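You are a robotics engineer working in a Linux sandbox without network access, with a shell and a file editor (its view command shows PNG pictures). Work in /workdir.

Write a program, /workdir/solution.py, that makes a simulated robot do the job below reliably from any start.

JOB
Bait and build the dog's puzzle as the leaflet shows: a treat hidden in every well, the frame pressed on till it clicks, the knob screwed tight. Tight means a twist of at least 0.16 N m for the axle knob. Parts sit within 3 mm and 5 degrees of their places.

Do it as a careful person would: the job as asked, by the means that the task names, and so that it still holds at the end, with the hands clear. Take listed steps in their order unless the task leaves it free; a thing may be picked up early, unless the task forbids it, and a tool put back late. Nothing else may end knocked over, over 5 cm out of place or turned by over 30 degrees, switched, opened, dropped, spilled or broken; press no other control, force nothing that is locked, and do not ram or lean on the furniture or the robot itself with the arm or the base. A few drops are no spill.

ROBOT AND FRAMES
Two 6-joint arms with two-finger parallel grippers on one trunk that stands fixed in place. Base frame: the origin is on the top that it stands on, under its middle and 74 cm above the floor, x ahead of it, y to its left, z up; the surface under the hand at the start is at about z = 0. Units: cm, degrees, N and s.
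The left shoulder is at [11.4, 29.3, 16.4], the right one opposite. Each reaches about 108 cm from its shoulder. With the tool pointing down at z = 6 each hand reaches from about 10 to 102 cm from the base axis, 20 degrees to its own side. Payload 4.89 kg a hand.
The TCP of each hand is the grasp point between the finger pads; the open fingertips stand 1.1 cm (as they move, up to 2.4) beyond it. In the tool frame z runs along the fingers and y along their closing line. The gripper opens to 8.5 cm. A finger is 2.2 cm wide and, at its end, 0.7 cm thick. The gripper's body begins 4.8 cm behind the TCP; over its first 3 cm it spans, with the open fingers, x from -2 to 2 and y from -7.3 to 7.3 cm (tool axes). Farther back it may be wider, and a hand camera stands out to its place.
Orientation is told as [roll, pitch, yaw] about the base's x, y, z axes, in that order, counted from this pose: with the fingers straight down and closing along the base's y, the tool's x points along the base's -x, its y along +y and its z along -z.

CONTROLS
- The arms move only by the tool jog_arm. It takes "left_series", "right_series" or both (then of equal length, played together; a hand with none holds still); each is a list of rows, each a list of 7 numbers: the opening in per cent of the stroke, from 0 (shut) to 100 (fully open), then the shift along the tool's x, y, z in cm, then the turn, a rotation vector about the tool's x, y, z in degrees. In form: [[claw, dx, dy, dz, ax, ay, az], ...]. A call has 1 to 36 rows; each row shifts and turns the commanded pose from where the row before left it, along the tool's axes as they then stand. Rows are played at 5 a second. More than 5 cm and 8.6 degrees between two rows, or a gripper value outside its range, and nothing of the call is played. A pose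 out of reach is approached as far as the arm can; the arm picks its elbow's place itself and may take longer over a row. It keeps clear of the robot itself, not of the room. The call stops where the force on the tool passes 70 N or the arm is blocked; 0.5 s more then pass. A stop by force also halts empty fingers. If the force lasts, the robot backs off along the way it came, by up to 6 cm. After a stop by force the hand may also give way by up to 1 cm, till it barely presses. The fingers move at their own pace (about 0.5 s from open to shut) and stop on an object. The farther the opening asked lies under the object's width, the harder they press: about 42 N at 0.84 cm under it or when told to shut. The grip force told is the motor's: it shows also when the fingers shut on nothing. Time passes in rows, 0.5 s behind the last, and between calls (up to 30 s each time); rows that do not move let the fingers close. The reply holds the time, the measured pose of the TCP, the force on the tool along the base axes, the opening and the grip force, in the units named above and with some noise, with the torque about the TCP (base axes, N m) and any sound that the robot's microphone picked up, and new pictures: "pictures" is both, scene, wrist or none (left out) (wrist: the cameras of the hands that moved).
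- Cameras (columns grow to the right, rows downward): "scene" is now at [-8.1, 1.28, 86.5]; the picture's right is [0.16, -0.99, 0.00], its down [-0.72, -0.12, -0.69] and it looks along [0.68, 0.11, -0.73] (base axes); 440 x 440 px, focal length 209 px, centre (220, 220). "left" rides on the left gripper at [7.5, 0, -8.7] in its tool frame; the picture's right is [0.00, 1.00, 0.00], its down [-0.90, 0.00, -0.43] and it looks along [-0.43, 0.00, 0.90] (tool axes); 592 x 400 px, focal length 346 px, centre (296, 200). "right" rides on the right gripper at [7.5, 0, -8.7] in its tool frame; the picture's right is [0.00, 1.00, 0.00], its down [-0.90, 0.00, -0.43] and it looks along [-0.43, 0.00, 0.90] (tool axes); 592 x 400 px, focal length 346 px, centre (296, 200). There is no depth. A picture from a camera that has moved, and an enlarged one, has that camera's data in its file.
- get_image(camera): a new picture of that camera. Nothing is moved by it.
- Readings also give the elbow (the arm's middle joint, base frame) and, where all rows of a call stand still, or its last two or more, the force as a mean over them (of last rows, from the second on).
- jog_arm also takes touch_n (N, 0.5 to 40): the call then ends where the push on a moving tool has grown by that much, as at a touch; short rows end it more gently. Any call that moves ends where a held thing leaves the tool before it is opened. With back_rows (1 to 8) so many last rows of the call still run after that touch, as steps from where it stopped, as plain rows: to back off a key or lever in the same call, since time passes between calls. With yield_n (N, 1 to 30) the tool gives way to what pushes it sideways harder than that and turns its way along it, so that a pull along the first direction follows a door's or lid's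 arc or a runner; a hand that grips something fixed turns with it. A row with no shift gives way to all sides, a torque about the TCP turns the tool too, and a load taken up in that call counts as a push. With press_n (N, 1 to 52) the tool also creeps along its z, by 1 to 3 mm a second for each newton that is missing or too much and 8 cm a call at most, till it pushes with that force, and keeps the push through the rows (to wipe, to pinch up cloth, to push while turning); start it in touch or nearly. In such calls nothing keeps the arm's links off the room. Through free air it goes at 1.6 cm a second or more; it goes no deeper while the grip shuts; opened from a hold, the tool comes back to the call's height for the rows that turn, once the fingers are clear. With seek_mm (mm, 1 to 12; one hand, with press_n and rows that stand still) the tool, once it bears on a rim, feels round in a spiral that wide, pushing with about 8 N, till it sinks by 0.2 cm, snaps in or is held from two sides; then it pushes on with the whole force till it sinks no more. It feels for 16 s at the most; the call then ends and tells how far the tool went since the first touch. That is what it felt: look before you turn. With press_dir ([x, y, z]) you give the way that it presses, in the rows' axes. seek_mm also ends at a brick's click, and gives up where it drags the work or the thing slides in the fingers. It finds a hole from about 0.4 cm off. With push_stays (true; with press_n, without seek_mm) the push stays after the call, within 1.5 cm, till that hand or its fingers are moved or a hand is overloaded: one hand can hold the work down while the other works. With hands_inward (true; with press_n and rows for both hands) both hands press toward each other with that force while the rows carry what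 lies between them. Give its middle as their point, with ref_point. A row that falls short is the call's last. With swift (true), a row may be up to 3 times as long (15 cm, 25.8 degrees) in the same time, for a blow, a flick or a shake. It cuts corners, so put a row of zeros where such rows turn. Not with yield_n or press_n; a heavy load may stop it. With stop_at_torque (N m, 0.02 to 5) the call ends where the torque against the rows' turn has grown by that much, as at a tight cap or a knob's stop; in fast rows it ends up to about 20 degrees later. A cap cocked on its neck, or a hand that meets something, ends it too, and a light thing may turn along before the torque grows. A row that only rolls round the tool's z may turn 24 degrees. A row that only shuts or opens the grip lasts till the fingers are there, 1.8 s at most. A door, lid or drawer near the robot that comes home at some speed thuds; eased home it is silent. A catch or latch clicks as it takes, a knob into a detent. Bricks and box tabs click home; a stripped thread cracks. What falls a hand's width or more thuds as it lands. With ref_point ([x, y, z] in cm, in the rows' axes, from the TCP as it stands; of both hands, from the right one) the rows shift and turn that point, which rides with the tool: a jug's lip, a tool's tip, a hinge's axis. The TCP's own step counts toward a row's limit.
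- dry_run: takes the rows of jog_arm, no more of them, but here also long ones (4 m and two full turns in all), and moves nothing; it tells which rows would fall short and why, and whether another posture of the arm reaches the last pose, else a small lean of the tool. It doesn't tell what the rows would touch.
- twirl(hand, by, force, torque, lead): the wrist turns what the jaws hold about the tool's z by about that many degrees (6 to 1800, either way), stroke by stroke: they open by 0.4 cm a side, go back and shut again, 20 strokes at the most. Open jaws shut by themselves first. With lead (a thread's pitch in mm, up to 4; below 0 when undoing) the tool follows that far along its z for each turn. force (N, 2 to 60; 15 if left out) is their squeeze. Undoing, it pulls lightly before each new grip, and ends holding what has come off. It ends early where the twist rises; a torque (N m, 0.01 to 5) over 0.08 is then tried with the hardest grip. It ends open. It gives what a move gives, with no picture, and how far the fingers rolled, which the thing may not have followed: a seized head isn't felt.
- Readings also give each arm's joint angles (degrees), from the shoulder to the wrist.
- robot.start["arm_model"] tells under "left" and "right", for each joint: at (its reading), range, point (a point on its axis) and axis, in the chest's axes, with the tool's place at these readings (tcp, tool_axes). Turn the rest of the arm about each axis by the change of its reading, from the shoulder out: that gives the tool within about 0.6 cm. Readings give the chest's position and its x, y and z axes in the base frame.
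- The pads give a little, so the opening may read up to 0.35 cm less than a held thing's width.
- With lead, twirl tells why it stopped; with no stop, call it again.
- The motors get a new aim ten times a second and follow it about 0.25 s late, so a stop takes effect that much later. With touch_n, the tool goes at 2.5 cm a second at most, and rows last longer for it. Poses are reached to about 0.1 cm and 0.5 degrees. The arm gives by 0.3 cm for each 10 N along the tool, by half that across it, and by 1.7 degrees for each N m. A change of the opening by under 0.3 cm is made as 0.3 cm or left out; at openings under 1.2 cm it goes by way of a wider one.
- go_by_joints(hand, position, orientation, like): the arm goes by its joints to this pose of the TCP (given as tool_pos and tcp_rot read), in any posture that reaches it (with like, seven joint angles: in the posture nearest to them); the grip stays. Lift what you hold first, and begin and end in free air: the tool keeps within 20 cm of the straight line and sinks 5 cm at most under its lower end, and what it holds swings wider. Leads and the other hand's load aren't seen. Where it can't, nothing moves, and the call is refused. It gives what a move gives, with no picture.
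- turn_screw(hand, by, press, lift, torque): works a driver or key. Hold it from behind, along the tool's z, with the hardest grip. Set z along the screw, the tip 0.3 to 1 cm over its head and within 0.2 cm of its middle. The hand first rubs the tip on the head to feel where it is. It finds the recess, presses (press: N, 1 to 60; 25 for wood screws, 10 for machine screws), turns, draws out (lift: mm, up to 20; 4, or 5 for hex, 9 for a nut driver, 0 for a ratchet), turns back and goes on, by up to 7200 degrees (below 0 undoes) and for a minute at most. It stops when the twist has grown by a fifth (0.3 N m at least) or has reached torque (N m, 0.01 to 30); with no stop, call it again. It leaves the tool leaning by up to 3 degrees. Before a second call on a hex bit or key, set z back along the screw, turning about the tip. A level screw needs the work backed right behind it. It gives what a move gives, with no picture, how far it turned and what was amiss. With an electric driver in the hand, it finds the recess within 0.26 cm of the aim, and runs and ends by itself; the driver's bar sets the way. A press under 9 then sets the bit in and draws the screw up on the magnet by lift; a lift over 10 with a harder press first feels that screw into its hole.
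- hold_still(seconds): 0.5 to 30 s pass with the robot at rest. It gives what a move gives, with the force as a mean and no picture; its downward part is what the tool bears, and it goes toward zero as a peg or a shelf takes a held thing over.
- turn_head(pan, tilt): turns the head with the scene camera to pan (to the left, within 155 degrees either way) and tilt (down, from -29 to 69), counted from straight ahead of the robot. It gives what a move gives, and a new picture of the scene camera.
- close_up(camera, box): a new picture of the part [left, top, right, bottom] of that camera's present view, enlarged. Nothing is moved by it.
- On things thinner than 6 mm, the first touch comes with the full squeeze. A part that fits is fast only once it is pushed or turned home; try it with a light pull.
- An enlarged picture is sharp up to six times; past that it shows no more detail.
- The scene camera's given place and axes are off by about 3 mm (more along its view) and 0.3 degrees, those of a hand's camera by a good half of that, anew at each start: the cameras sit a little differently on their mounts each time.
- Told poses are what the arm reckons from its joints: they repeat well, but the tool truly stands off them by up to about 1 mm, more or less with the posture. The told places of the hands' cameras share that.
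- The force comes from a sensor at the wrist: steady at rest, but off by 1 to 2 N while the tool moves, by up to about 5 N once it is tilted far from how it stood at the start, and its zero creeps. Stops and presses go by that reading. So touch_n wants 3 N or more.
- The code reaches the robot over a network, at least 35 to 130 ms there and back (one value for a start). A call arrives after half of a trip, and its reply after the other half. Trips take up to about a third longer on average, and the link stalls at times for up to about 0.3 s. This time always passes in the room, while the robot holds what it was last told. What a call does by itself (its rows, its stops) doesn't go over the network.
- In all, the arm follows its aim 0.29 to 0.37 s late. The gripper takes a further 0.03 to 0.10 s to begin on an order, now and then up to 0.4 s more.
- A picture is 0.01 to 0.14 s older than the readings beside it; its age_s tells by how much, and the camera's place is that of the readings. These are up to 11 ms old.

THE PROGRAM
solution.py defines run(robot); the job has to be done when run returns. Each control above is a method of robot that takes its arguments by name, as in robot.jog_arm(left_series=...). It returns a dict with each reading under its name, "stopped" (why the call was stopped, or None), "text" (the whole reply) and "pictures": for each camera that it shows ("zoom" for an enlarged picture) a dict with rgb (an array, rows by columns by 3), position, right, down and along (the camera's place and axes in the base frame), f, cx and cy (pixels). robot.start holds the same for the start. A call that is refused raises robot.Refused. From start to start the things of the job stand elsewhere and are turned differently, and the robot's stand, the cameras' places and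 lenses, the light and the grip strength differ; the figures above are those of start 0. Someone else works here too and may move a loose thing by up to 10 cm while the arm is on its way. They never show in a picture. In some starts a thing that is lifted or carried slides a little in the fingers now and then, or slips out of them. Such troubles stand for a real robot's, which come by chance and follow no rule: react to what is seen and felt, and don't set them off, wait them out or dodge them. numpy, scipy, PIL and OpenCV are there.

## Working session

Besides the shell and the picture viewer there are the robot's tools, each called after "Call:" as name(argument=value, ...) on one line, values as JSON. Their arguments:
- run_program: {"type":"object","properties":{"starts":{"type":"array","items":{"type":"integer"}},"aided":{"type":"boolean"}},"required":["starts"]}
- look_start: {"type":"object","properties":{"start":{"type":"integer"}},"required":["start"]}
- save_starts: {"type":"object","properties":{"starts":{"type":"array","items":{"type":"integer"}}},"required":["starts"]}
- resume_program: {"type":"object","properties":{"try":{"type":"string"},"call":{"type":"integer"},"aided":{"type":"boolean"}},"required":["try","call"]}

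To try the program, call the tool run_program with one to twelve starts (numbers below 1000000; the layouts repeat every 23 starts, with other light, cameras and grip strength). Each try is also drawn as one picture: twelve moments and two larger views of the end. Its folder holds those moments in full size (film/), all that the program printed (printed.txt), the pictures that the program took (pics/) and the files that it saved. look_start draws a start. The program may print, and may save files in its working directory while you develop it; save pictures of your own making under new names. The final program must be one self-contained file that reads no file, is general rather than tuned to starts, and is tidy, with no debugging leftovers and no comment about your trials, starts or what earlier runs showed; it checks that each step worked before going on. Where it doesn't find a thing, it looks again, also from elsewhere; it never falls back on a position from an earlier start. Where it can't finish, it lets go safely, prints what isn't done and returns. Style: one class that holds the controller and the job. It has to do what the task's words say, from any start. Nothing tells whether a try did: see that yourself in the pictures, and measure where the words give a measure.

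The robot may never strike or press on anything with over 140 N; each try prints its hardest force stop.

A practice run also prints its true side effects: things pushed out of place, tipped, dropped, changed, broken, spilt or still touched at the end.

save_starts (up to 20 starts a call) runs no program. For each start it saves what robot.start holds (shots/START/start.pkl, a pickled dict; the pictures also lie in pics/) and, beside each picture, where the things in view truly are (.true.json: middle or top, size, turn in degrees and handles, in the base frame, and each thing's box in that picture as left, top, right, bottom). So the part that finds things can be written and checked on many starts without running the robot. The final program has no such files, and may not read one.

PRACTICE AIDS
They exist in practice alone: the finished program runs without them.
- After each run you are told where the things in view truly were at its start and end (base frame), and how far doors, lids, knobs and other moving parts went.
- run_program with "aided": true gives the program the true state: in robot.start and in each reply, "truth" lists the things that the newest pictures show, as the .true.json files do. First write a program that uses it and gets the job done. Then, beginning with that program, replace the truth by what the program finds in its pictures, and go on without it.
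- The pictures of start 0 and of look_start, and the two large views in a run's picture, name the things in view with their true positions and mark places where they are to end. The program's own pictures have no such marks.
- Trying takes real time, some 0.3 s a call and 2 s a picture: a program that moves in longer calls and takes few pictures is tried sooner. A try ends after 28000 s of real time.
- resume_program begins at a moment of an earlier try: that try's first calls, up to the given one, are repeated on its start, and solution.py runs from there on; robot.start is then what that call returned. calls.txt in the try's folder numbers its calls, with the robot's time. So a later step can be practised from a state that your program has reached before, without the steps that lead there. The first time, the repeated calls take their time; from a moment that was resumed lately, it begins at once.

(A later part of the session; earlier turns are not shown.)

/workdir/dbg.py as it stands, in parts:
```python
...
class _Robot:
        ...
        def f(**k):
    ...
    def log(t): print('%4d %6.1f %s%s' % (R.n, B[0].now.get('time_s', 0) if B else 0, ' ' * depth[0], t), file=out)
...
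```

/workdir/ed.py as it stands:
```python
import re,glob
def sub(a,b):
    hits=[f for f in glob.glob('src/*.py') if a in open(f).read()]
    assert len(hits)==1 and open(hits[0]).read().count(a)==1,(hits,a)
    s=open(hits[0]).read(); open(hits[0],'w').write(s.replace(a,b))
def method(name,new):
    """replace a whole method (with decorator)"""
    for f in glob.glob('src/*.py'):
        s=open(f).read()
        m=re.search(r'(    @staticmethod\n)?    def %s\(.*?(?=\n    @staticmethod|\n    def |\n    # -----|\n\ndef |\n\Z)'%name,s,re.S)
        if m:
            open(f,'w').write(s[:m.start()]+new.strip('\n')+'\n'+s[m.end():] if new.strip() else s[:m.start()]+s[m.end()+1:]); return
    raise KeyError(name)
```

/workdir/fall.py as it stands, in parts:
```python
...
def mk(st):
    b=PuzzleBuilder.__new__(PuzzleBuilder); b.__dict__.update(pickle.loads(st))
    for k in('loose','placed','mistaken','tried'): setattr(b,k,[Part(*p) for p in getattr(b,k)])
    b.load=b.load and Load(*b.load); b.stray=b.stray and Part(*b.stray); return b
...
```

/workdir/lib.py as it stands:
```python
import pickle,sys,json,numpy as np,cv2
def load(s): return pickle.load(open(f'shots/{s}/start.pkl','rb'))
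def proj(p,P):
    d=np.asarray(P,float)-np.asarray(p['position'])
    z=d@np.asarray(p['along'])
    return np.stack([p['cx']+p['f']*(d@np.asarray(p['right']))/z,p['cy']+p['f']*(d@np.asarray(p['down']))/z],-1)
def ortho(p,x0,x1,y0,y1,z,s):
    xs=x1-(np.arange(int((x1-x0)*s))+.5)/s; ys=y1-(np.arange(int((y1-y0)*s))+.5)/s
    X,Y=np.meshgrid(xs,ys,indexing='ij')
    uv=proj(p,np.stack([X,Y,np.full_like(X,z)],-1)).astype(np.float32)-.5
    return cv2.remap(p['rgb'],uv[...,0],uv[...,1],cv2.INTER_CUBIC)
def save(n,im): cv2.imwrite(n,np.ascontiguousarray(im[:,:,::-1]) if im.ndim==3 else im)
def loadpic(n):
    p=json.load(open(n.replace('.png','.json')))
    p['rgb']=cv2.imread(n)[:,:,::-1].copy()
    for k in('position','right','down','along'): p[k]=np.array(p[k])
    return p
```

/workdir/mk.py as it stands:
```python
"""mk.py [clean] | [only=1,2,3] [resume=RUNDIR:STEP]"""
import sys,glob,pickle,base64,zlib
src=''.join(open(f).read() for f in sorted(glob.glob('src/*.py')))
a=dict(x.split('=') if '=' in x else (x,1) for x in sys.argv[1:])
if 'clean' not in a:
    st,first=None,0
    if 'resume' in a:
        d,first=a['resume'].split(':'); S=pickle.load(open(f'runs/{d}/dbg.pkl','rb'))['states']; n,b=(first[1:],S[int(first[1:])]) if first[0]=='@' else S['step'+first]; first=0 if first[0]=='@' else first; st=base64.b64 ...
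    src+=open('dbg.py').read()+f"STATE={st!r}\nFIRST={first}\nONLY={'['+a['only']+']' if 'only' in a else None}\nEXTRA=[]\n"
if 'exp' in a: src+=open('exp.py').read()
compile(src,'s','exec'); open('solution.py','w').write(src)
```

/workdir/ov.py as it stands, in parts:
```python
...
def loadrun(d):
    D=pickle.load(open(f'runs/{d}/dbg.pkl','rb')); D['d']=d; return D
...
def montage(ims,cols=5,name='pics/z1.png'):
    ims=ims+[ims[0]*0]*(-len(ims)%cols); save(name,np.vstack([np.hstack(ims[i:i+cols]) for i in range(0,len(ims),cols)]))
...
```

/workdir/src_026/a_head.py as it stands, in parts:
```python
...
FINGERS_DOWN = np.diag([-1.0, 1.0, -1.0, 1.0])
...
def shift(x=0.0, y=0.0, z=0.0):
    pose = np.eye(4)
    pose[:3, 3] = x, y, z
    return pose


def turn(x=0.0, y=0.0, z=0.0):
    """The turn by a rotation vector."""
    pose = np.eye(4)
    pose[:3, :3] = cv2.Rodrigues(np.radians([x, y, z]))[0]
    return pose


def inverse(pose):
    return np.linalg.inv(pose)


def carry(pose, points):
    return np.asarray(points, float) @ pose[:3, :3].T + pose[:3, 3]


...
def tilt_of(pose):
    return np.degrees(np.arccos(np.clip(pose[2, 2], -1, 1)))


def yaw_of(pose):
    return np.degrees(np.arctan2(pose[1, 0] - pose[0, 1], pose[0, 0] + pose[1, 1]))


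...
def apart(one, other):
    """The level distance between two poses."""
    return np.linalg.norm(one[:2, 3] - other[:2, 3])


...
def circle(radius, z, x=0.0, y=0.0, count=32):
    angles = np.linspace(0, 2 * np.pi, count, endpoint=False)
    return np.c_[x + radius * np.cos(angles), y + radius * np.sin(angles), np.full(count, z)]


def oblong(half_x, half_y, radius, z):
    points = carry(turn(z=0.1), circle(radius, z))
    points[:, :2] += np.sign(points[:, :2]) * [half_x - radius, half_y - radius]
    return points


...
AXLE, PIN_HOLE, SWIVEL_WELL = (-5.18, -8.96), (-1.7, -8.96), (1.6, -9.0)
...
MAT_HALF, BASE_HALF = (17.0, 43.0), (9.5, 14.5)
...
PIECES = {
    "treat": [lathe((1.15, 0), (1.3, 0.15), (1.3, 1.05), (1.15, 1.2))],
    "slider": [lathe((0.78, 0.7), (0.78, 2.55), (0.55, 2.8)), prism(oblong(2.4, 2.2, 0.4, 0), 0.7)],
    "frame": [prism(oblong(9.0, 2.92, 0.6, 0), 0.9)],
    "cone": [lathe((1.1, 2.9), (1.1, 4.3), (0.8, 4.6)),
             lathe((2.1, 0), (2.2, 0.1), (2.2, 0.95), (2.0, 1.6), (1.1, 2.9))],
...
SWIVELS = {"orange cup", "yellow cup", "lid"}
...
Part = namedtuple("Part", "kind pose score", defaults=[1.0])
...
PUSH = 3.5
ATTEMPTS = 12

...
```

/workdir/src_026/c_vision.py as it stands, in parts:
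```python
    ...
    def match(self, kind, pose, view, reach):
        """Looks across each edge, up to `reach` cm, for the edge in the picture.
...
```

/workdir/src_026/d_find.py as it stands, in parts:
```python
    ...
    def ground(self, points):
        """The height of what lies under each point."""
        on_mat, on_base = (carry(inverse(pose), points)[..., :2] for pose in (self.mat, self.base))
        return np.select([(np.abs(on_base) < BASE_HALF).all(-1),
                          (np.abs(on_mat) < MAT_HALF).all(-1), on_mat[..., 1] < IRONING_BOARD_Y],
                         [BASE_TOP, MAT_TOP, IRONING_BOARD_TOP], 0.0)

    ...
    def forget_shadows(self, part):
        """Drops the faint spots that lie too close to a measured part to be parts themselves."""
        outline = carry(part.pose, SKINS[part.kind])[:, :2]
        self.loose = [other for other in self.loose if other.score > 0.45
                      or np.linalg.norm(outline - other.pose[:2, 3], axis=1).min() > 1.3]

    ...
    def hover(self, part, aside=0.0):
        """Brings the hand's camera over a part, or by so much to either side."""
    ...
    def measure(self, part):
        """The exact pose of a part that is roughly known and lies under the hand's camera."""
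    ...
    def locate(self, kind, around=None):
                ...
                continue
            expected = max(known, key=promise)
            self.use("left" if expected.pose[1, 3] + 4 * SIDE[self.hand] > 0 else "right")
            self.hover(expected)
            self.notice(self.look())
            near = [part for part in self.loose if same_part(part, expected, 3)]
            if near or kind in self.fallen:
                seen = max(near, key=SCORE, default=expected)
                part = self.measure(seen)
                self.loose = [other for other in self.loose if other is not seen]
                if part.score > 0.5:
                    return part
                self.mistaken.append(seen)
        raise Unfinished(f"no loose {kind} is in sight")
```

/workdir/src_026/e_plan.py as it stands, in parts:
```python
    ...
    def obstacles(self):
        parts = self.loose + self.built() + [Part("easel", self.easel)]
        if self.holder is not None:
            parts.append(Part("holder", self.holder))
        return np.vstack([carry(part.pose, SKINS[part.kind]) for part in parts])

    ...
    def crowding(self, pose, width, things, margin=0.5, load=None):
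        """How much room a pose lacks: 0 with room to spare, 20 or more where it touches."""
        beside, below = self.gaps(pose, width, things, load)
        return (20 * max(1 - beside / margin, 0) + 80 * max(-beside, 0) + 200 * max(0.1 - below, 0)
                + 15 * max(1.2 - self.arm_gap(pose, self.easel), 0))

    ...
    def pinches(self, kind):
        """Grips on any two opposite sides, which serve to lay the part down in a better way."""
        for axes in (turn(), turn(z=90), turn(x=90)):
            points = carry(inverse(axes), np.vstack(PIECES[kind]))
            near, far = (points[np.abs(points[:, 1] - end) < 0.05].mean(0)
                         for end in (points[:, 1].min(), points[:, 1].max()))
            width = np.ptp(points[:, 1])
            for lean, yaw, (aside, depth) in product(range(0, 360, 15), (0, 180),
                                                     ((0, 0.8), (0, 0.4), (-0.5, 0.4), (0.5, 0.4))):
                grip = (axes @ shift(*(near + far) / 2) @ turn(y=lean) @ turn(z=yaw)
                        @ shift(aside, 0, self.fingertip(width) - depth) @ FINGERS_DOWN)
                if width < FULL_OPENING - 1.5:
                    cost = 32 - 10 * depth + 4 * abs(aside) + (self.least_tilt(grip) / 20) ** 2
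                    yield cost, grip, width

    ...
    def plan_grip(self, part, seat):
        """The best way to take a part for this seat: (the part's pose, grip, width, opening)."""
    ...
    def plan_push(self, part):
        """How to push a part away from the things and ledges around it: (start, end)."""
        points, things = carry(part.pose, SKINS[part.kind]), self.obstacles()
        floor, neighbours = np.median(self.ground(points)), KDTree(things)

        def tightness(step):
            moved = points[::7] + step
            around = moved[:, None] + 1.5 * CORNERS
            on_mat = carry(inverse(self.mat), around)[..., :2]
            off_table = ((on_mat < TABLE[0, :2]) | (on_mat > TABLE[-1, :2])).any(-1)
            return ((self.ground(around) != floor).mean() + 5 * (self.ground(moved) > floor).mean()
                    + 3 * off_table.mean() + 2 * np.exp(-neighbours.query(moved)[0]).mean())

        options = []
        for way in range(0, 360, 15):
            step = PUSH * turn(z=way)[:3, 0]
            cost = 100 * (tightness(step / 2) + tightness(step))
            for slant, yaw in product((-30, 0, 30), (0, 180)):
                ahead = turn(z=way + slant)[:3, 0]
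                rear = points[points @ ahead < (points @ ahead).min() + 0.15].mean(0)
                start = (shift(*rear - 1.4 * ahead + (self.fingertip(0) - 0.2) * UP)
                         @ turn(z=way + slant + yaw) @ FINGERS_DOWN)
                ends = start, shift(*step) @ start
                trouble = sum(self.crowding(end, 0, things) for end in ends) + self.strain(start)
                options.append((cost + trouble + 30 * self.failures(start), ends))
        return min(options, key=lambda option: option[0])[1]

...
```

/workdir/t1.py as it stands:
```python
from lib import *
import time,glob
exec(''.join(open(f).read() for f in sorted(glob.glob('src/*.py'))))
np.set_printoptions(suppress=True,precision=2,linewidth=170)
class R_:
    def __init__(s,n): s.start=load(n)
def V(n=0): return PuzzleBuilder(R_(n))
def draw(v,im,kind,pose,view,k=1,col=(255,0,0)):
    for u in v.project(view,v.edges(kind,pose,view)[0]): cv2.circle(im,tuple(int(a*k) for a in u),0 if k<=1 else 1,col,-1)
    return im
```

```bash
cd /workdir && python3 mk.py clean && cat t30.py && cat lg.sh sm.sh && ls runs | tail -20 && ls runs/028_start303 && ls runs/028_start303/pics | wc -l
```

```text
from fall import *
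def fmt(a):
    u = a @ FINGERS_DOWN
    return '<%.1f %.1f %.1f y%.0f t%.0f>' % (*a[:3, 3], yaw_of(u), tilt_of(u))
seen=set()
for c in cases(sys.argv[1]):
    if not c['truth']: continue
    key=(c['kind'],tuple(np.round(c['truth']['centre'])))
    e=err(c,c['pose'])
    if key in seen or e[0]>2.2 or c['who']!='measure' and e[0]>.3: continue
    if c['truth']['tilt']<3 and (c['kind'],0) in seen: continue
    seen.add(key); seen.add((c['kind'],c['truth']['tilt']))
    b,vs=opened(c); k=c['kind']; part=Part(k,c['pose']); b.failed_grips=[]; b.reaches=lambda *a:True
    if e[0]>.45 or e[1]>5:
        q=list(vs); b.zoom=lambda *a:q.pop(0); b.hover=lambda *a,**k:None; b.fallen={k}; part=b.measure(part)
    b.loose=[p for p in b.loose if not same_part(p,part,7 if KINDS[k].count==1 else 3)]
    t=time.time(); plan=b.plan_grip(part,shift(*PIN_HOLE,-1 if k=='pin' else 0)); t=time.time()-t; o=''
    if plan:
        pose,grip,w,op=plan; o='tool %s rel %.0f w %.1f %.1f roll %.0f crowd %.0f'%(fmt(pose@grip),tilt_of(grip@FINGERS_DOWN),w,op,np.degrees(np.arcsin((pose@grip)[2,1])),b.crowding(pose@grip,op,b.obstacles()))
        b.load=Load(k,inverse(grip)); b.tool=lambda *a:pose@grip; b.now[b.hand+'_width']=w
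        if not b.can_set(b.load):
            t2=time.time(); f=b.free_place(); o+=' -> %s part tilt %.0f low %.1f %.1fs'%(fmt(f),tilt_of(f@inverse(grip)),b.lowest(k,f@inverse(grip)),time.time()-t2)
    if not plan or len(sys.argv)>2: b.load=None; t2=time.time(); s_,e_=b.plan_push(part); o+=' PUSH %s %s crowd %.0f %.1fs'%(fmt(s_),fmt(e_),b.crowding(s_,0,b.obstacles()),time.time()-t2)
    print(c['d'][-2:],k,c['ns'],c['truth']['centre'],round(tilt_of(part.pose)),'%.1fs'%t,o,flush=True)
#!/bin/bash
# lg.sh RUN lo hi [grep]
awk -v a=$2 -v b=$3 '($1>=a && $1<=b) || $1!~/^[0-9]+$/' runs/$1/log.txt | grep -E "${4:-.}" | sed 's/ \(left\|right\) joints allow.*//; s/jog_arm //; s/ (\(left\|right\) hand): the force on the tool changed.*//' | cut -c1-${W:-230}
#!/bin/bash
# sm.sh RUNNO : troubles
for d in runs/$1_*; do r=${d#runs/}; echo "--- $r $(tail -1 $d/log.txt)"; W=${W:-150} ./lg.sh $r 0 9999 "STEP !!|sits.*False|lay_down|trace|stopped|out of reach|heard|feel_h|Error" | grep -v -E "'touch_n': (4|3)|heard: snap|torque asked for" | sed 's/ rot\[[^]]*\]//; s/ T\[[^]]*\]//; s/twirl {[^}]*}/twirl/'; done
025_start81
025_start84
027_start126
027_start200
027_start201
027_start202
027_start203
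027_start204
027_start205
027_start206
027_start207
027_start208
027_start210
027_start212
028_start300
028_start301
028_start302
028_start303
028_start304
028_start305
calls.txt
dbg.pkl
film
film.png
log.txt
pics
printed.txt
solution.py
1214
```

```bash
cd /workdir && for s in 300 301 302 303 304 305; do echo "== $s"; grep -E "STEP !!" runs/028_start$s/log.txt | cut -c1-130; done | head -190
```

```text
== 300
  92  144.2  STEP !! TEST DROP treat f=0.62 <56.48 17.97 6.73 y-0.1 t0.0>
  94  146.5 STEP !! Setback('the treat has slipped from the fingers')
 177  235.3  STEP !! TEST DROP slider f=0.44 <47.69 17.32 7.48 y119.5 t0.1>
 179  237.6 STEP !! Setback('the slider has slipped from the fingers')
 314  404.1  STEP !! TEST DROP frame f=0.52 <57.01 -11.43 6.46 y90.1 t1.2>
 316  406.8 STEP !! Setback('the frame has slipped from the fingers')
 398  510.1 STEP !! Setback('the cone is askew in the fingers')
 421  536.6  STEP !! TEST DROP cone f=0.46 <48.86 17.52 6.61 y-0.1 t0.1>
 423  538.9 STEP !! Setback('the cone has slipped from the fingers')
 466  588.0 STEP !! Setback('the cone is askew in the fingers')
 557  702.4 STEP !! Setback('the orange cup is askew in the fingers')
 622  793.0 STEP !! Setback("the yellow cup isn't where it was")
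 643  812.5  STEP !! TEST DROP yellow cup f=0.71 <47.77 -13.70 11.90 y-11.2 t0.2>
 645  814.8 STEP !! Setback('the yellow cup has slipped from the fingers')
 684  869.2 STEP !! Setback('there is no room to take the yellow cup')
 721  920.4 STEP !! Setback('there is no room to take the yellow cup')
 758  971.3 STEP !! Setback('there is no room to take the yellow cup')
 795 1026.5 STEP !! Setback('there is no room to take the yellow cup')
 832 1079.5 STEP !! Setback('there is no room to take the yellow cup')
 984 1266.0  STEP !! TEST DROP lid f=0.56 <46.66 -11.86 11.96 y-37.4 t0.2>
 986 1268.3 STEP !! Setback('the lid has slipped from the fingers')
1077 1384.8  STEP !! TEST DROP ring f=0.55 <45.35 -22.27 11.87 y-0.1 t0.4>
1079 1387.1 STEP !! Setback('the ring has slipped from the fingers')
1167 1482.3 STEP !! Setback('the knob is askew in the fingers')
1190 1509.2  STEP !! TEST DROP knob f=0.81 <47.40 -11.47 11.82 y44.7 t0.4>
1192 1511.5 STEP !! Setback('the knob has slipped from the fingers')
1290 1807.6  STEP !! TEST DROP pin f=0.59 <51.17 -12.02 9.72 y34.6 t6.1>
1292 1809.9 STEP !! Setback('the pin has slipped from the fingers')
1346 1881.9 STEP !! Setback('the pin is askew in the fingers')
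1396 1948.3 STEP !! Setback('the pin is askew in the fingers')
1451 2027.0 STEP !! Setback('the pin has slipped from the fingers')
1533 2138.8 STEP !! Setback('the pin is askew in the fingers')
== 301
  82  118.9  STEP !! TEST DROP treat f=0.44 <56.83 12.80 6.71 y-0.1 t0.2>
  84  121.3 STEP !! Setback('the treat has slipped from the fingers')
 132  175.8 STEP !! Setback('the treat is askew in the fingers')
 216  280.2  STEP !! TEST DROP slider f=0.79 <45.92 3.06 7.50 y0.1 t0.2>
 218  282.6 STEP !! Setback('the slider has slipped from the fingers')
 309  385.8 STEP !! Setback("the slider isn't where it was")
 393  512.6  STEP !! TEST DROP frame f=0.48 <57.64 -17.78 6.40 y90.1 t0.8>
 395  515.5 STEP !! Setback('the frame has slipped from the fingers')
 422  560.2 STEP !! Setback('there is no room to take the frame')
 452  602.1 STEP !! Setback('the frame is askew in the fingers')
 531  713.0  STEP !! TEST DROP cone f=0.20 <40.00 10.46 6.69 y-0.1 t0.3>
 533  715.5 STEP !! Setback('the cone has slipped from the fingers')
 630  831.4 STEP !! Setback('the orange cup is askew in the fingers')
 701  929.4  STEP !! TEST DROP yellow cup f=0.63 <46.53 -19.06 11.89 y0.0 t0.1>
 703  931.8 STEP !! Setback('the yellow cup has slipped from the fingers')
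 742  986.4 STEP !! Setback('there is no room to take the yellow cup')
 786 1041.2 STEP !! Setback('the yellow cup is askew in the fingers')
 930 1233.5  STEP !! TEST DROP lid f=0.58 <46.26 -16.73 11.95 y-0.0 t0.3>
 932 1236.0 STEP !! Setback('the lid has slipped from the fingers')
 976 1296.2 STEP !! Setback('the lid is askew in the fingers')
1060 1412.7  STEP !! TEST DROP ring f=0.65 <48.69 -22.77 11.84 y-0.1 t0.1>
1062 1415.2 STEP !! Setback('the ring has slipped from the fingers')
1149 1527.2  STEP !! TEST DROP knob f=0.82 <48.46 -17.07 11.80 y-13.8 t0.1>
1151 1529.7 STEP !! Setback('the knob has slipped from the fingers')
1186 1595.8 STEP !! Setback('there is no room to take the knob')
1206 1627.8 STEP !! Setback('the knob is askew in the fingers')
1299 1947.0  STEP !! TEST DROP pin f=0.54 <51.43 -17.59 9.73 y9.9 t5.4>
1301 1949.5 STEP !! Setback('the pin has slipped from the fingers')
== 302
  97  148.2  STEP !! TEST DROP treat f=0.54 <52.38 22.48 6.72 y0.1 t0.1>
  99  150.6 STEP !! Setback('the treat has slipped from the fingers')
 186  241.1 STEP !! Setback('the slider is askew in the fingers')
 210  271.9  STEP !! TEST DROP slider f=0.35 <43.83 22.44 7.55 y29.5 t0.4>
 212  274.4 STEP !! Setback('the slider has slipped from the fingers')
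 347  437.3  STEP !! TEST DROP frame f=0.24 <61.01 -14.64 6.17 y90.0 t0.3>
 349  439.8 STEP !! Setback('the frame has slipped from the fingers')
 376  482.6 STEP !! Setback('there is no room to take the frame')
 409  523.8 STEP !! Setback('the frame is askew in the fingers')
 485  641.2 STEP !! Setback('the cone is askew in the fingers')
 508  669.1  STEP !! TEST DROP cone f=0.48 <49.05 22.38 6.73 y-0.0 t0.2>
 510  671.5 STEP !! Setback('the cone has slipped from the fingers')
 550  721.1 STEP !! Setback('there is no room to take the cone')
 583  760.7 STEP !! Setback('the cone is askew in the fingers')
 714  930.4  STEP !! TEST DROP yellow cup f=0.75 <46.68 -6.32 11.91 y15.0 t0.1>
 716  932.9 STEP !! Setback('the yellow cup has slipped from the fingers')
 768 1002.1 STEP !! Setback('the yellow cup is askew in the fingers')
 899 1196.0 STEP !! Setback("the treat doesn't sit in its place")
 970 1268.8 STEP !! Setback("the treat doesn't sit in its place")
1042 1344.9 STEP !! Setback("the treat doesn't sit in its place")
1110 1417.1 STEP !! Setback("the treat doesn't sit in its place")
1182 1492.9 STEP !! Setback("the treat doesn't sit in its place")
1254 1570.8 STEP !! Setback("the treat doesn't sit in its place")
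1326 1647.2 STEP !! Setback("the treat doesn't sit in its place")
1394 1717.5 STEP !! Setback("the treat doesn't sit in its place")
1463 1789.4 STEP !! Setback("the treat doesn't sit in its place")
1536 1866.0 STEP !! Setback("the treat doesn't sit in its place")
1604 1936.9 STEP !! Setback("the treat doesn't sit in its place")
1674 2006.6 STEP !! Setback("the treat doesn't sit in its place")
1674 2006.6 STEP !! GAVE UP Setback("the treat doesn't sit in its place")
1693 2029.9  STEP !! TEST DROP lid f=0.59 <46.33 -6.52 11.84 y-0.1 t0.1>
1695 2032.2 STEP !! Setback('the lid has slipped from the fingers')
1734 2087.4 STEP !! Setback('there is no room to take the lid')
1771 2143.2 STEP !! Setback('there is no room to take the lid')
1808 2199.6 STEP !! Setback('there is no room to take the lid')
1845 2255.3 STEP !! Setback('there is no room to take the lid')
1882 2308.6 STEP !! Setback('there is no room to take the lid')
1922 2360.4 STEP !! Setback('something is in the way of the lid')
1962 2410.2 STEP !! Setback('something is in the way of the lid')
1999 2463.6 STEP !! Setback('there is no room to take the lid')
2039 2514.5 STEP !! Setback('something is in the way of the lid')
2076 2567.6 STEP !! Setback('there is no room to take the lid')
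2113 2623.2 STEP !! Setback('there is no room to take the lid')
2113 2623.2 STEP !! GAVE UP Setback('there is no room to take the lid')
2130 2643.1  STEP !! TEST DROP ring f=0.83 <47.69 -6.52 11.99 y-0.0 t0.1>
2132 2645.6 STEP !! Setback('the ring has slipped from the fingers')
2213 2731.9 STEP !! Setback("the ring doesn't sit in its place")
2281 2803.8 STEP !! Setback("the ring doesn't sit in its place")
2325 2849.9 STEP !! Setback('the ring is askew in the fingers')
2390 2923.2 STEP !! Setback("the ring doesn't sit in its place")
2460 2994.4 STEP !! Setback("the ring doesn't sit in its place")
2503 3039.4 STEP !! Setback('the ring is askew in the fingers')
2568 3117.4 STEP !! Setback("the ring doesn't sit in its place")
2638 3190.3 STEP !! Setback("the ring doesn't sit in its place")
2707 3260.8 STEP !! Setback("the ring doesn't sit in its place")
2775 3330.7 STEP !! Setback("the ring doesn't sit in its place")
2844 3402.4 STEP !! Setback("the ring doesn't sit in its place")
2844 3402.4 STEP !! GAVE UP Setback("the ring doesn't sit in its place")
2869 3432.3  STEP !! TEST DROP knob f=0.34 <51.89 -20.46 11.86 y-22.7 t0.5>
2871 3434.7 STEP !! Setback('the knob has slipped from the fingers')
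2898 3477.3 STEP !! Setback('there is no room to take the knob')
2995 3785.9  STEP !! TEST DROP pin f=0.60 <51.16 -6.87 9.79 y-3.2 t5.2>
2997 3788.4 STEP !! Setback('the pin has slipped from the fingers')
3060 3867.1 STEP !! Setback('the pin is askew in the fingers')
3109 3936.7 STEP !! Setback('the pin is askew in the fingers')
== 303
  95  151.4  STEP !! TEST DROP treat f=0.45 <54.84 16.50 6.67 y0.1 t0.2>
  97  154.0 STEP !! Setback('the treat has slipped from the fingers')
 180  251.8  STEP !! TEST DROP slider f=0.92 <40.29 15.53 7.42 y0.3 t0.2>
 182  254.3 STEP !! Setback('the slider has slipped from the fingers')
 286  373.1 STEP !! Setback('the slider is askew in the fingers')
 365  483.1  STEP !! TEST DROP frame f=0.50 <52.20 -1.85 6.35 y90.0 t0.8>
 367  486.1 STEP !! Setback('the frame has slipped from the fingers')
 439  586.5 STEP !! Setback("the cone isn't where it was")
 456  606.7  STEP !! TEST DROP cone f=0.70 <48.05 27.04 6.77 y0.1 t0.1>
 458  609.2 STEP !! Setback('the cone has slipped from the fingers')
 596  794.0  STEP !! TEST DROP yellow cup f=0.46 <40.69 -7.52 11.88 y-0.1 t0.3>
 598  796.6 STEP !! Setback('the yellow cup has slipped from the fingers')
 645  867.5 STEP !! Setback('there is no room to take the yellow cup')
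 673  927.0 STEP !! Setback('there is no room to take the yellow cup')
 701  986.8 STEP !! Setback('there is no room to take the yellow cup')
 729 1033.3 STEP !! Setback('there is no room to take the yellow cup')
 767 1117.0 STEP !! Setback('there is no room to take the yellow cup')
 795 1164.0 STEP !! Setback('there is no room to take the yellow cup')
 823 1214.3 STEP !! Setback('there is no room to take the yellow cup')
 851 1263.5 STEP !! Setback('there is no room to take the yellow cup')
 879 1309.8 STEP !! Setback('there is no room to take the yellow cup')
 912 1360.1 STEP !! Setback('the yellow cup is askew in the fingers')
 962 1463.9 STEP !! Setback('the yellow cup is askew in the fingers')
 962 1463.9 STEP !! GAVE UP Setback('the yellow cup is askew in the fingers')
1031 1554.3 STEP !! Setback("the treat doesn't sit in its place")
1078 1610.7 STEP !! Setback('something is in the way of the treat')
1126 1667.4 STEP !! Setback('something is in the way of the treat')
1168 1723.2 STEP !! Setback('something is in the way of the treat')
1212 1778.7 STEP !! Setback('something is in the way of the treat')
1255 1834.2 STEP !! Setback('something is in the way of the treat')
1296 1888.4 STEP !! Setback('something is in the way of the treat')
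1336 1943.3 STEP !! Setback('something is in the way of the treat')
1378 1996.8 STEP !! Setback('something is in the way of the treat')
1419 2053.2 STEP !! Setback('something is in the way of the treat')
1459 2110.9 STEP !! Setback('something is in the way of the treat')
1499 2166.9 STEP !! Setback('something is in the way of the treat')
1499 2166.9 STEP !! GAVE UP Setback('something is in the way of the treat')
1518 2192.5  STEP !! TEST DROP lid f=0.46 <40.38 -3.83 11.88 y-18.6 t0.3>
1520 2195.0 STEP !! Setback('the lid has slipped from the fingers')
1559 2252.9 STEP !! Setback('there is no room to take the lid')
1596 2309.4 STEP !! Setback('there is no room to take the lid')
1633 2365.9 STEP !! Setback('there is no room to take the lid')
1670 2422.6 STEP !! Setback('there is no room to take the lid')
1707 2479.1 STEP !! Setback('there is no room to take the lid')
1778 2570.6 STEP !! Setback("the lid doesn't sit in its place")
1868 2688.7  STEP !! TEST DROP ring f=0.94 <39.60 2.38 11.94 y0.0 t0.5>
1870 2691.0 STEP !! Setback('the ring has slipped from the fingers')
1914 2745.5 STEP !! Setback('the ring is askew in the fingers')
1979 2823.8 STEP !! Setback("the ring doesn't sit in its place")
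2046 2903.5 STEP !! Setback("the ring doesn't sit in its place")
2114 2985.5 STEP !! Setback("the ring doesn't sit in its place")
2183 3067.7 STEP !! Setback("the ring doesn't sit in its place")
2252 3150.9 STEP !! Setback("the ring doesn't sit in its place")
2320 3232.2 STEP !! Setback("the ring doesn't sit in its place")
2388 3313.6 STEP !! Setback("the ring doesn't sit in its place")
2456 3395.4 STEP !! Setback("the ring doesn't sit in its place")
2524 3478.5 STEP !! Setback("the ring doesn't sit in its place")
2592 3567.4 STEP !! Setback("the ring doesn't sit in its place")
2592 3567.4 STEP !! GAVE UP Setback("the ring doesn't sit in its place")
2614 3595.1  STEP !! TEST DROP knob f=0.56 <47.13 -10.63 11.88 y64.4 t0.2>
2616 3597.7 STEP !! Setback('the knob has slipped from the fingers')
```

```bash
cd /workdir && for a in "300 645 870" "302 1695 2113" "303 598 962" "303 1520 1720"; do set -- $a; echo "== $a $(grep -m1 calibrate runs/028_start$1/log.txt | grep -o '<.*>')"; W=170 ./lg.sh 028_start$1 $2 $3 "push|locate" | sed 's/ cpu.*//' ; done; cat ov.py | head -40; cat fall.py
```

```text
== 300 645 870 <50.00 2.90 3.20 y-0.1 t0.0>
 679  842.7 locate(yellow cup) -> (yellow cup <47.64 -13.92 1.07 y-6.2 t0.0> 0.76) 
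 684  869.2  push(<41.21 -13.59 4.32 y0.0 t0.0> <44.71 -13.59 4.32 y0.0 t0.0>) -> None 
 716  892.7 locate(yellow cup) -> (yellow cup <50.90 -13.96 1.04 y-7.4 t0.1> 0.79) 
 721  920.4  push(<44.48 -13.55 4.29 y-0.0 t0.0> <47.51 -15.30 4.29 y-0.0 t0.0>) -> None 
 753  944.0 locate(yellow cup) -> (yellow cup <53.45 -14.15 1.01 y-3.6 t0.0> 0.79) 
 758  971.3  push(<60.36 -13.41 4.16 y15.0 t0.0> <57.88 -15.88 4.16 y15.0 t0.0>) -> None 
 790  995.6 locate(yellow cup) -> (yellow cup <51.13 -14.73 1.01 y-17.6 t0.1> 0.75) 
 795 1026.5  push(<57.89 -14.69 4.20 y15.0 t0.0> <55.41 -17.17 4.20 y15.0 t0.0>) -> None 
 827 1049.9 locate(yellow cup) -> (yellow cup <49.52 -15.02 1.05 y-26.9 t0.0> 0.70) 
 832 1079.5  push(<55.10 -13.84 4.30 y45.0 t0.0> <54.20 -17.22 4.30 y45.0 t0.0>) -> None 
 864 1103.1 locate(yellow cup) -> (yellow cup <48.67 -16.08 1.04 y-45.5 t0.1> 0.76) 
== 302 1695 2113 <50.05 7.99 3.20 y0.0 t0.0>
1729 2060.3 locate(lid) -> (lid <46.13 -7.75 3.21 y-173.0 t52.2> 0.86) 
1734 2087.4  push(<52.83 -5.54 5.83 y30.0 t0.0> <51.08 -8.57 5.83 y30.0 t0.0>) -> None 
1766 2112.5 locate(lid) -> (lid <44.90 -8.35 2.98 y-172.9 t37.1> 0.87) 
1771 2143.2  push(<38.56 -7.62 4.52 y-15.0 t0.0> <41.04 -10.09 4.52 y-15.0 t0.0>) -> None 
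1803 2168.8 locate(lid) -> (lid <46.92 -9.09 1.02 y2.8 t0.0> 0.88) 
1808 2199.6  push(<40.59 -10.03 3.65 y15.0 t0.0> <43.97 -10.93 3.65 y15.0 t0.0>) -> None 
1840 2224.5 locate(lid) -> (lid <49.81 -9.15 1.97 y-176.0 t0.7> 0.86) 
1845 2255.3  push(<43.50 -8.56 3.67 y-15.0 t0.0> <45.97 -11.03 3.67 y-15.0 t0.0>) -> None 
1877 2280.7 locate(lid) -> (lid <52.07 -9.88 0.97 y17.9 t0.1> 0.82) 
1882 2308.6  push(<45.78 -10.92 3.65 y-0.0 t0.0> <48.81 -12.67 3.65 y-0.0 t0.0>) -> None 
1914 2333.3 locate(lid) -> (lid <54.55 -10.49 0.96 y29.0 t0.1> 0.82) 
1954 2385.2 locate(lid) -> (lid <54.52 -10.51 1.00 y29.1 t0.0> 0.87) 
1994 2435.7 locate(lid) -> (lid <54.51 -10.51 1.07 y29.1 t0.0> 0.88) 
1999 2463.6  push(<48.59 -11.49 3.78 y-15.0 t0.0> <51.07 -13.97 3.78 y-15.0 t0.0>) -> None 
2031 2489.0 locate(lid) -> (lid <56.02 -10.98 1.01 y42.6 t0.1> 0.84) 
2071 2539.6 locate(lid) -> (lid <56.01 -10.98 1.00 y42.7 t0.1> 0.83) 
2076 2567.6  push(<50.92 -11.77 3.61 y-30.0 t0.0> <52.67 -14.80 3.61 y-30.0 t0.0>) -> None 
2108 2593.5 locate(lid) -> (lid <56.06 -10.97 0.99 y42.5 t0.1> 0.83) 
2113 2623.2  push(<61.74 -6.84 3.64 y30.0 t0.0> <59.99 -9.87 3.64 y30.0 t0.0>) -> None 
== 303 598 962 <45.00 13.07 3.20 y0.0 t0.0>
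 640  839.9 locate(yellow cup) -> (yellow cup <40.09 -3.98 3.78 y-173.0 t36.4> 0.80) 
 645  867.5  push(<33.67 -3.65 4.83 y-0.0 t0.0> <36.70 -5.40 4.83 y-0.0 t0.0>) -> None 
 668  885.9 locate(yellow cup) -> (yellow cup <42.84 -4.45 3.70 y-173.3 t31.0> 0.79) 
 673  927.0  push(<49.74 -4.87 5.53 y-15.0 t0.0> <46.36 -5.77 5.53 y-15.0 t0.0>) -> None 
 696  945.4 locate(yellow cup) -> (yellow cup <39.95 -4.50 3.78 y-173.2 t30.7> 0.82) 
 701  986.8  push(<33.85 -2.62 4.53 y-30.0 t0.0> <35.60 -5.65 4.53 y-30.0 t0.0>) -> None 
 724 1006.2 locate(yellow cup) -> (yellow cup <41.85 -4.74 3.01 y-165.0 t0.7> 0.72) 
 729 1033.3  push(<35.61 -4.86 4.14 y-15.0 t0.0> <38.99 -5.76 4.14 y-15.0 t0.0>) -> None 
 762 1090.4 locate(yellow cup) -> (yellow cup <44.98 -4.94 2.98 y-160.4 t0.5> 0.70) 
 767 1117.0  push(<39.59 -4.04 4.14 y-45.0 t0.0> <42.97 -4.94 4.14 y-45.0 t0.0>) -> None 
 790 1136.2 locate(yellow cup) -> (yellow cup <46.80 -5.67 2.99 y-145.5 t0.4> 0.81) 
 795 1164.0  push(<42.17 -5.22 3.97 y-45.0 t0.0> <45.55 -6.13 3.97 y-45.0 t0.0>) -> None 
 818 1183.4 locate(yellow cup) -> (yellow cup <48.88 -7.02 2.96 y-134.2 t0.7> 0.86) 
 823 1214.3  push(<43.98 -7.87 3.97 y-30.0 t0.0> <47.48 -7.87 3.97 y-30.0 t0.0>) -> None 
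 846 1234.0 locate(yellow cup) -> (yellow cup <49.10 -6.83 2.95 y-125.7 t0.8> 0.84) 
 851 1263.5  push(<46.43 -4.62 4.10 y-30.0 t0.0> <49.93 -4.62 4.10 y-30.0 t0.0>) -> None 
 874 1282.9 locate(yellow cup) -> (yellow cup <49.63 -6.82 2.96 y-134.4 t0.8> 0.78) 
 879 1309.8  push(<55.60 -3.56 4.12 y15.0 t0.0> <53.12 -6.04 4.12 y15.0 t0.0>) -> None 
 902 1328.7 locate(yellow cup) -> (yellow cup <47.33 -8.28 2.99 y-130.1 t0.8> 0.76) 
 953 1435.8 locate(yellow cup) -> (yellow cup <45.80 -24.46 2.95 y-111.0 t89.9> 0.87) 
== 303 1520 1720 <45.00 13.07 3.20 y0.0 t0.0>
1554 2226.7 locate(lid) -> (lid <40.15 -4.07 0.94 y-13.9 t0.1> 0.76) 
1559 2252.9  push(<33.92 -2.46 3.59 y-15.0 t0.0> <36.40 -4.93 3.59 y-15.0 t0.0>) -> None 
1591 2279.9 locate(lid) -> (lid <42.58 -4.81 1.95 y172.4 t1.0> 0.85) 
1596 2309.4  push(<37.01 -6.42 3.54 y45.0 t0.0> <40.39 -5.51 3.54 y45.0 t0.0>) -> None 
1628 2335.7 locate(lid) -> (lid <43.83 -3.68 0.95 y-10.8 t0.1> 0.80) 
1633 2365.9  push(<37.57 -3.90 3.58 y15.0 t0.0> <40.95 -4.81 3.58 y15.0 t0.0>) -> None 
1665 2392.0 locate(lid) -> (lid <46.65 -3.76 0.97 y-12.1 t0.1> 0.74) 
1670 2422.6  push(<40.29 -3.03 3.60 y-0.0 t0.0> <43.32 -4.78 3.60 y-0.0 t0.0>) -> None 
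1702 2449.1 locate(lid) -> (lid <49.22 -4.04 1.03 y-11.5 t0.1> 0.83) 
1707 2479.1  push(<55.67 -2.75 3.69 y30.0 t0.0> <53.92 -5.79 3.69 y30.0 t0.0>) -> None 
"""ov.py RUN [from to] [callers]: overlay of fits"""
from t1 import *
def loadrun(d):
    D=pickle.load(open(f'runs/{d}/dbg.pkl','rb')); D['d']=d; return D
def pic(D,n):
    fs=sorted(glob.glob(f"runs/{D['d']}/pics/*.png"),key=lambda g:int(g.split('/')[-1].split('_')[0]))
    ns=[k for k,r in D['replies'].items() if r[0] in('get_image','close_up','turn_head')]
    return loadpic(fs[len(fs)-len(ns)+ns.index(n)])
def at(D,n):
    b=PuzzleBuilder.__new__(PuzzleBuilder); b.__dict__.update(pickle.loads(D['states'][n]))
    for k in('loose','placed','mistaken'): setattr(b,k,[Part(*p) for p in getattr(b,k)])
    if b.load: b.load=Load(*b.load)
    return b
def viewat(D,n,cam=None):
    b=at(D,n); return b.develop(pic(D,n),cam or b.hand)
def montage(ims,cols=5,name='pics/z1.png'):
    ims=ims+[ims[0]*0]*(-len(ims)%cols); save(name,np.vstack([np.hstack(ims[i:i+cols]) for i in range(0,len(ims),cols)]))
def tile(D,n,cam,kind,pose,label,W=370):
    b=at(D,n); p=pic(D,n); view=b.develop(p,cam); k=min(W/p['rgb'].shape[1],W/1.48/p['rgb'].shape[0])
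    im=p['rgb'].copy(); e=cv2.morphologyEx(view['free'],cv2.MORPH_GRADIENT,np.ones((2,2)))>0; im[e]=(0,160,255)
    im=cv2.resize(im,None,fx=k,fy=k,interpolation=cv2.INTER_AREA)
    for u in b.project(view,b.edges(kind,pose,view)[0]): cv2.circle(im,tuple(int((a*k-.5)*16) for a in u),10,(255,0,255) if kind in('treat','orange cup','yellow cup','lid','base','ring') else (0,255,0),-1,cv2.LINE_AA,4)
    c=np.zeros((int(W/1.48)+1,W,3),np.uint8); c[:im.shape[0],:im.shape[1]]=im; cv2.putText(c,f'{n} {label}',(3,13),0,.45,(0,255,255)); return c
if __name__=='__main__':
    import os; os.system('rm -f pics/z1.png'); ims=[]; lo,hi=map(int,sys.argv[2:4]); sel=sys.argv[4:]
    for d in sys.argv[1].split(','):
        D=loadrun(d)
        for who,kind,pose,views in D['fits']:
            if sel and not any(all(w in (who,kind) for w in q.split('+')) for q in sel): continue
            ims+=[(D,v['n'],v['cam'],kind,pose,d[-7:]+' '+who) for v in views if lo<=v['n']<=hi]
    ims=ims[:30]; W,cols=(592,min(3,len(ims))) if len(ims)<=9 else (370,5)
    montage([tile(*i,W=W) for i in ims],cols)
from ov import *
def cases(pat='*'):
    for f in sorted(glob.glob(f'keep/fall_{pat}.pkl')):
        for c in pickle.load(open(f,'rb')): yield c
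def mk(st):
    b=PuzzleBuilder.__new__(PuzzleBuilder); b.__dict__.update(pickle.loads(st))
    for k in('loose','placed','mistaken','tried'): setattr(b,k,[Part(*p) for p in getattr(b,k)])
    b.load=b.load and Load(*b.load); b.stray=b.stray and Part(*b.stray); return b
def opened(c):
    vs=[]
    for p,st in zip(c['pics'],c['states']):
        p['rgb']=cv2.imdecode(p['png'],1); b=mk(st); vs.append(b.develop(p,b.hand)); vs[-1]['rgb']=p['rgb']
    return b,vs
def err(c,pose):
    t=tilt_of(pose); T=c['truth']['tilt']
    if c['kind'] in TWO_SIDED: t,T=min(t,180-t),min(T,180-T)
    m=carry(pose,[0.3*(c['kind'] in SWIVELS),0,height_of(c['kind'])/2])
    return np.linalg.norm(m-c['truth']['centre']),abs(t-T)
def show(b,view,kind,pose,label,W=370):
    im=view['rgb']; k=min(W/im.shape[1],W/1.48/im.shape[0]); im=cv2.resize(im,None,fx=k,fy=k,interpolation=cv2.INTER_AREA); im=(255*(im/255.)**.75).astype(np.uint8)
    for u in b.project(view,b.edges(kind,pose,view)[0]): cv2.circle(im,tuple(int((a*k-.5)*16) for a in u),9,(255,0,255) if kind in('treat','orange cup','yellow cup','lid','base','ring') else (0,255,0),-1,cv2.LINE_AA,4)
    c=np.zeros((int(W/1.48)+1,W,3),np.uint8); c[:im.shape[0],:im.shape[1]]=im; cv2.putText(c,label,(3,13),0,.45,(0,255,255)); return c
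```

```bash
cd /workdir && cat > e7.py <<'EOF'
from ed import *
sub('''        for axes in (turn(), turn(z=90), turn(x=90)):
            points = carry(inverse(axes), np.vstack(PIECES[kind]))
''','''        whole = np.vstack(PIECES[kind])
        holds = [(axes, whole) for axes in (turn(), turn(z=90), turn(x=90))]
        if kind in SWIVELS:
            holds.append((turn(), whole[whole[:, 0] < 0]))
        for axes, section in holds:
            points = carry(inverse(axes), section)
''')
sub('''        floor, neighbours = np.median(self.ground(points)), KDTree(things)
''','''        floor, neighbours = np.median(self.ground(points)), KDTree(things)
        towers = KDTree(things[things[:, 2] > floor + 6, :2])
''')
sub('''                    + 3 * off_table.mean() + 2 * np.exp(-neighbours.query(moved)[0]).mean())
''','''                    + 3 * off_table.mean() + 2 * np.exp(-neighbours.query(moved)[0]).mean()
                    + max(1 - towers.query(moved.mean(0)[:2])[0] / 10, 0))
''')
sub('''                part = self.measure(seen)
''','''                part = self.measure(seen)
                if part.score > 0.5 and apart(part.pose, seen.pose) > 2.5:
                    self.hover(part)
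                    part = self.measure(part)
''')
sub("ATTEMPTS = 12","ATTEMPTS = 16")
EOF
python3 e7.py
cat > t40.py <<'EOF'
from fall import *
import re
def fmt(a):
    u = a @ FINGERS_DOWN
    return '<%.1f %.1f %.1f y%.0f t%.0f>' % (*a[:3, 3], yaw_of(u), tilt_of(u))
for d,lo,hi in (('300',645,870),('302',1695,2113),('303',598,962),('303',1520,1720)):
    D=loadrun('028_start'+d)
    L=open(f'runs/028_start{d}/log.txt').read().split('\n')
    for l in L:
        m=re.match(r'\s*(\d+)\s+\S+\s+locate\((.*?)\) -> \(.* <(\S+) (\S+) (\S+) ',l)
        if not m or not lo<=int(m[1])<=hi: continue
        n=int(m[1]); k=m[2]; p=np.array([float(x) for x in m.groups()[2:]])
        pose=[f[2] for f in D['fits'] if f[1]==k and np.abs(f[2][:3,3]-p).max()<.011 and n-12<=f[3][-1]['n']<=n][-1]
        b=mk(D['states'][max(q for q in D['states'] if isinstance(q,int) and q<=n)])
        part=Part(k,pose); b.failed_grips=[]; b.reaches=lambda *a:True
        b.loose=[q for q in b.loose if q.kind!=k]; b.forget_shadows(part)
        t=time.time(); plan=b.plan_grip(part,shift(*PIN_HOLE,0)); t=time.time()-t
        if plan:
            po,grip,w,op=plan; o='tool %s rel %.0f w %.1f %.1f crowd %.0f'%(fmt(po@grip),tilt_of(grip@FINGERS_DOWN),w,op,b.crowding(po@grip,op,b.obstacles()))
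        else:
            s_,e_=b.plan_push(part); o=' PUSH %s by %s crowd %.0f'%(fmt(s_),(e_-s_)[:2,3].round(1),b.crowding(s_,0,b.obstacles()))
        print(d,n,k,(inverse(b.base)@pose)[:2,3].round(1),'x-axis %.0f tilt %.0f'%(np.degrees(np.arctan2(pose[1,0],pose[0,0])),tilt_of(pose)),'%.1fs'%t,o,flush=True)
EOF
head -12 t1.py; python3 mk.py clean; timeout 570 python3 t40.py
```

```text
from lib import *
import time,glob
exec(''.join(open(f).read() for f in sorted(glob.glob('src/*.py'))))
np.set_printoptions(suppress=True,precision=2,linewidth=170)
class R_:
    def __init__(s,n): s.start=load(n)
def V(n=0): return PuzzleBuilder(R_(n))
def draw(v,im,kind,pose,view,k=1,col=(255,0,0)):
    for u in v.project(view,v.edges(kind,pose,view)[0]): cv2.circle(im,tuple(int(a*k) for a in u),0 if k<=1 else 1,col,-1)
    return im
300 679 yellow cup [ -2.4 -16.8] x-axis -6 tilt 0 4.5s  PUSH <41.2 -13.6 4.3 y0 t0> by [3.5 0. ] crowd 4
300 716 yellow cup [  0.9 -16.8] x-axis -7 tilt 0 4.4s  PUSH <44.5 -13.5 4.3 y0 t0> by [3.5 0. ] crowd 2
300 753 yellow cup [  3.5 -17. ] x-axis -4 tilt 0 3.8s  PUSH <47.0 -14.0 4.3 y0 t0> by [3.5 0. ] crowd 0
300 790 yellow cup [  1.2 -17.6] x-axis -18 tilt 0 4.5s  PUSH <57.5 -13.8 4.2 y30 t0> by [-3.5  0. ] crowd 0
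300 827 yellow cup [ -0.5 -17.9] x-axis -27 tilt 0 4.4s tool <52.4 -16.5 3.3 y-27 t0> rel 0 w 4.8 6.3 crowd 62
300 864 yellow cup [ -1.3 -18.9] x-axis -46 tilt 0 0.5s tool <48.0 -15.4 4.4 y-46 t0> rel 0 w 4.0 5.5 crowd 7
302 1729 lid [ -3.9 -15.7] x-axis 4 tilt 128 5.5s  PUSH <52.8 -5.5 5.8 y30 t0> by [-1.8 -3. ] crowd 18
302 1766 lid [ -5.1 -16.3] x-axis 6 tilt 143 5.2s  PUSH <38.6 -7.6 4.5 y-15 t0> by [ 2.5 -2.5] crowd 0
302 1803 lid [ -3.2 -17.1] x-axis 3 tilt 0 5.0s  PUSH <40.6 -8.5 3.7 y-15 t0> by [ 2.5 -2.5] crowd 0
302 1840 lid [ -0.3 -17.1] x-axis 4 tilt 179 4.6s  PUSH <43.5 -10.2 3.6 y15 t0> by [ 3.4 -0.9] crowd 0
302 1877 lid [  2.  -17.8] x-axis 18 tilt 0 0.7s tool <48.5 -11.0 3.3 y18 t0> rel 0 w 3.2 4.7 crowd 0
302 1914 lid [  4.5 -18.5] x-axis 29 tilt 0 1.4s tool <50.8 -12.6 3.3 y29 t0> rel 0 w 3.2 4.7 crowd 16
302 1954 lid [  4.4 -18.5] x-axis 29 tilt 0 0.9s tool <50.8 -12.6 3.4 y29 t0> rel 0 w 3.2 4.7 crowd 15
302 1994 lid [  4.4 -18.5] x-axis 29 tilt 0 1.1s tool <50.8 -12.6 3.5 y29 t0> rel 0 w 3.2 4.7 crowd 15
302 2031 lid [  5.9 -19. ] x-axis 43 tilt 0 0.4s tool <55.4 -11.6 3.5 y43 t10> rel 10 w 4.0 5.5 crowd 20
302 2071 lid [  5.9 -19. ] x-axis 43 tilt 0 0.4s tool <55.4 -11.6 3.5 y43 t10> rel 10 w 4.0 5.5 crowd 21
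302 2108 lid [  6.  -18.9] x-axis 42 tilt 0 0.4s tool <55.4 -11.5 3.5 y42 t10> rel 10 w 4.0 5.5 crowd 20
303 640 yellow cup [ -5. -17.] x-axis 6 tilt 144 2.1s  PUSH <33.7 -3.6 4.8 y-0 t0> by [ 3.  -1.8] crowd 0
303 668 yellow cup [ -2.2 -17.5] x-axis 6 tilt 149 2.4s  PUSH <49.7 -4.9 5.5 y-15 t0> by [-3.4 -0.9] crowd 0
303 696 yellow cup [ -5.1 -17.5] x-axis 6 tilt 149 2.4s  PUSH <33.6 -5.4 5.3 y15 t0> by [ 3.4 -0.9] crowd 0
303 724 yellow cup [ -3.2 -17.7] x-axis 15 tilt 179 1.7s  PUSH <48.6 -4.9 4.2 y-15 t0> by [-3.4 -0.9] crowd 2
303 762 yellow cup [ -0.1 -17.9] x-axis 20 tilt 179 1.2s  PUSH <39.6 -4.0 4.1 y-45 t0> by [ 3.4 -0.9] crowd 0
303 790 yellow cup [  1.8 -18.7] x-axis 35 tilt 180 1.4s tool <43.2 -8.1 3.8 y35 t30> rel 150 w 3.2 4.7 crowd 17
303 818 yellow cup [  3.8 -20. ] x-axis 46 tilt 179 1.8s tool <45.5 -10.4 3.6 y46 t46> rel 135 w 3.2 3.9 crowd 18
303 846 yellow cup [  4.  -19.9] x-axis 54 tilt 179 2.6s  PUSH <46.4 -4.6 4.1 y-30 t0> by [3.5 0. ] crowd 0
303 874 yellow cup [  4.6 -19.8] x-axis 46 tilt 179 2.2s  PUSH <44.7 -7.7 4.0 y-30 t0> by [3.5 0. ] crowd 3
303 902 yellow cup [  2.3 -21.3] x-axis 50 tilt 179 1.0s tool <50.0 -5.1 3.5 y-130 t29> rel 150 w 4.8 5.5 crowd 0
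303 953 yellow cup [  0.7 -37.5] x-axis -118 tilt 90 0.1s tool <44.8 -24.3 4.6 y62 t7> rel 90 w 2.0 3.5 crowd 0
303 1554 lid [ -4.9 -17.1] x-axis -14 tilt 0 5.5s  PUSH <47.1 -4.8 3.6 y-0 t0> by [-3.  -1.8] crowd 0
303 1591 lid [ -2.5 -17.8] x-axis -8 tilt 179 4.7s  PUSH <49.1 -7.1 3.8 y-30 t0> by [-3.5  0. ] crowd 3
303 1628 lid [ -1.2 -16.7] x-axis -11 tilt 0 5.9s  PUSH <37.6 -3.9 3.6 y15 t0> by [ 3.4 -0.9] crowd 0
303 1665 lid [  1.6 -16.8] x-axis -12 tilt 0 6.1s  PUSH <40.4 -3.9 3.6 y15 t0> by [ 3.4 -0.9] crowd 0
303 1702 lid [  4.2 -17. ] x-axis -11 tilt 0 5.8s  PUSH <55.7 -2.8 3.7 y30 t0> by [-3.  -1.8] crowd 0
```

```bash
cd /workdir && cat > t41.py <<'EOF'
from fall import *
ims=[]
for d,n in (('300',679),('302',1840),('303',724),('303',1628)):
    D=loadrun('028_start'+d)
    q=max(q for q in D['states'] if isinstance(q,int) and q<=n)
    b=mk(D['states'][q])
    print(d,n,[(p.kind,(inverse(b.base)@p.pose)[:2,3].round(1).tolist(),round(float(p.score),2)) for p in b.loose if p.pose[1,3]<b.base[1,3]], (inverse(b.base)@b.easel)[:2,3].round(1))
    im=np.full((500,500,3),255,np.uint8)
    def px(p): 
        u=carry(inverse(b.base),p); return np.c_[250+u[:,0]*10,50-u[:,1]*10].astype(np.int32)
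    cv2.polylines(im,[px(carry(b.base,oblong(*BASE_HALF,2.3,0))),px(carry(b.mat,oblong(*MAT_HALF,.2,0)))],True,(0,0,0))
    for u in px(b.obstacles()): cv2.circle(im,tuple(int(a) for a in u),0,(255,0,0))
    ims.append(im)
montage(ims,4)
EOF
python3 t41.py
```

```text
300 679 [('lid', [-4.0, -20.9], 0.65), ('pin', [6.3, -24.0], 0.71), ('ring', [-4.1, -44.6], 0.65), ('knob', [8.9, -44.3], 0.51)] [-20.5  -2.8]
302 1840 [('pin', [5.7, -23.3], 0.7), ('ring', [12.0, -42.6], 0.71), ('knob', [5.6, -38.6], 0.37), ('lid', [-5.2, -16.3], 0.87), ('lid', [-3.1, -17.0], 0.88)] [-20.3  -7.8]
303 724 [('lid', [-6.1, -22.6], 0.8), ('yellow cup', [-2.4, -17.6], 0.69), ('pin', [5.6, -23.3], 0.82), ('ring', [-10.8, -36.9], 0.74), ('knob', [10.5, -40.0], 0.45)] [-16.7 -12.9]
303 1628 [('yellow cup', [1.2, -35.2], 0.71), ('pin', [6.2, -22.9], 0.73), ('ring', [-10.8, -36.9], 0.74), ('knob', [9.9, -41.3], 0.37), ('lid', [-4.9, -17.0], 0.76), ('lid', [-2.5, -17.8], 0.85)] [-16.7 -12.9]
```

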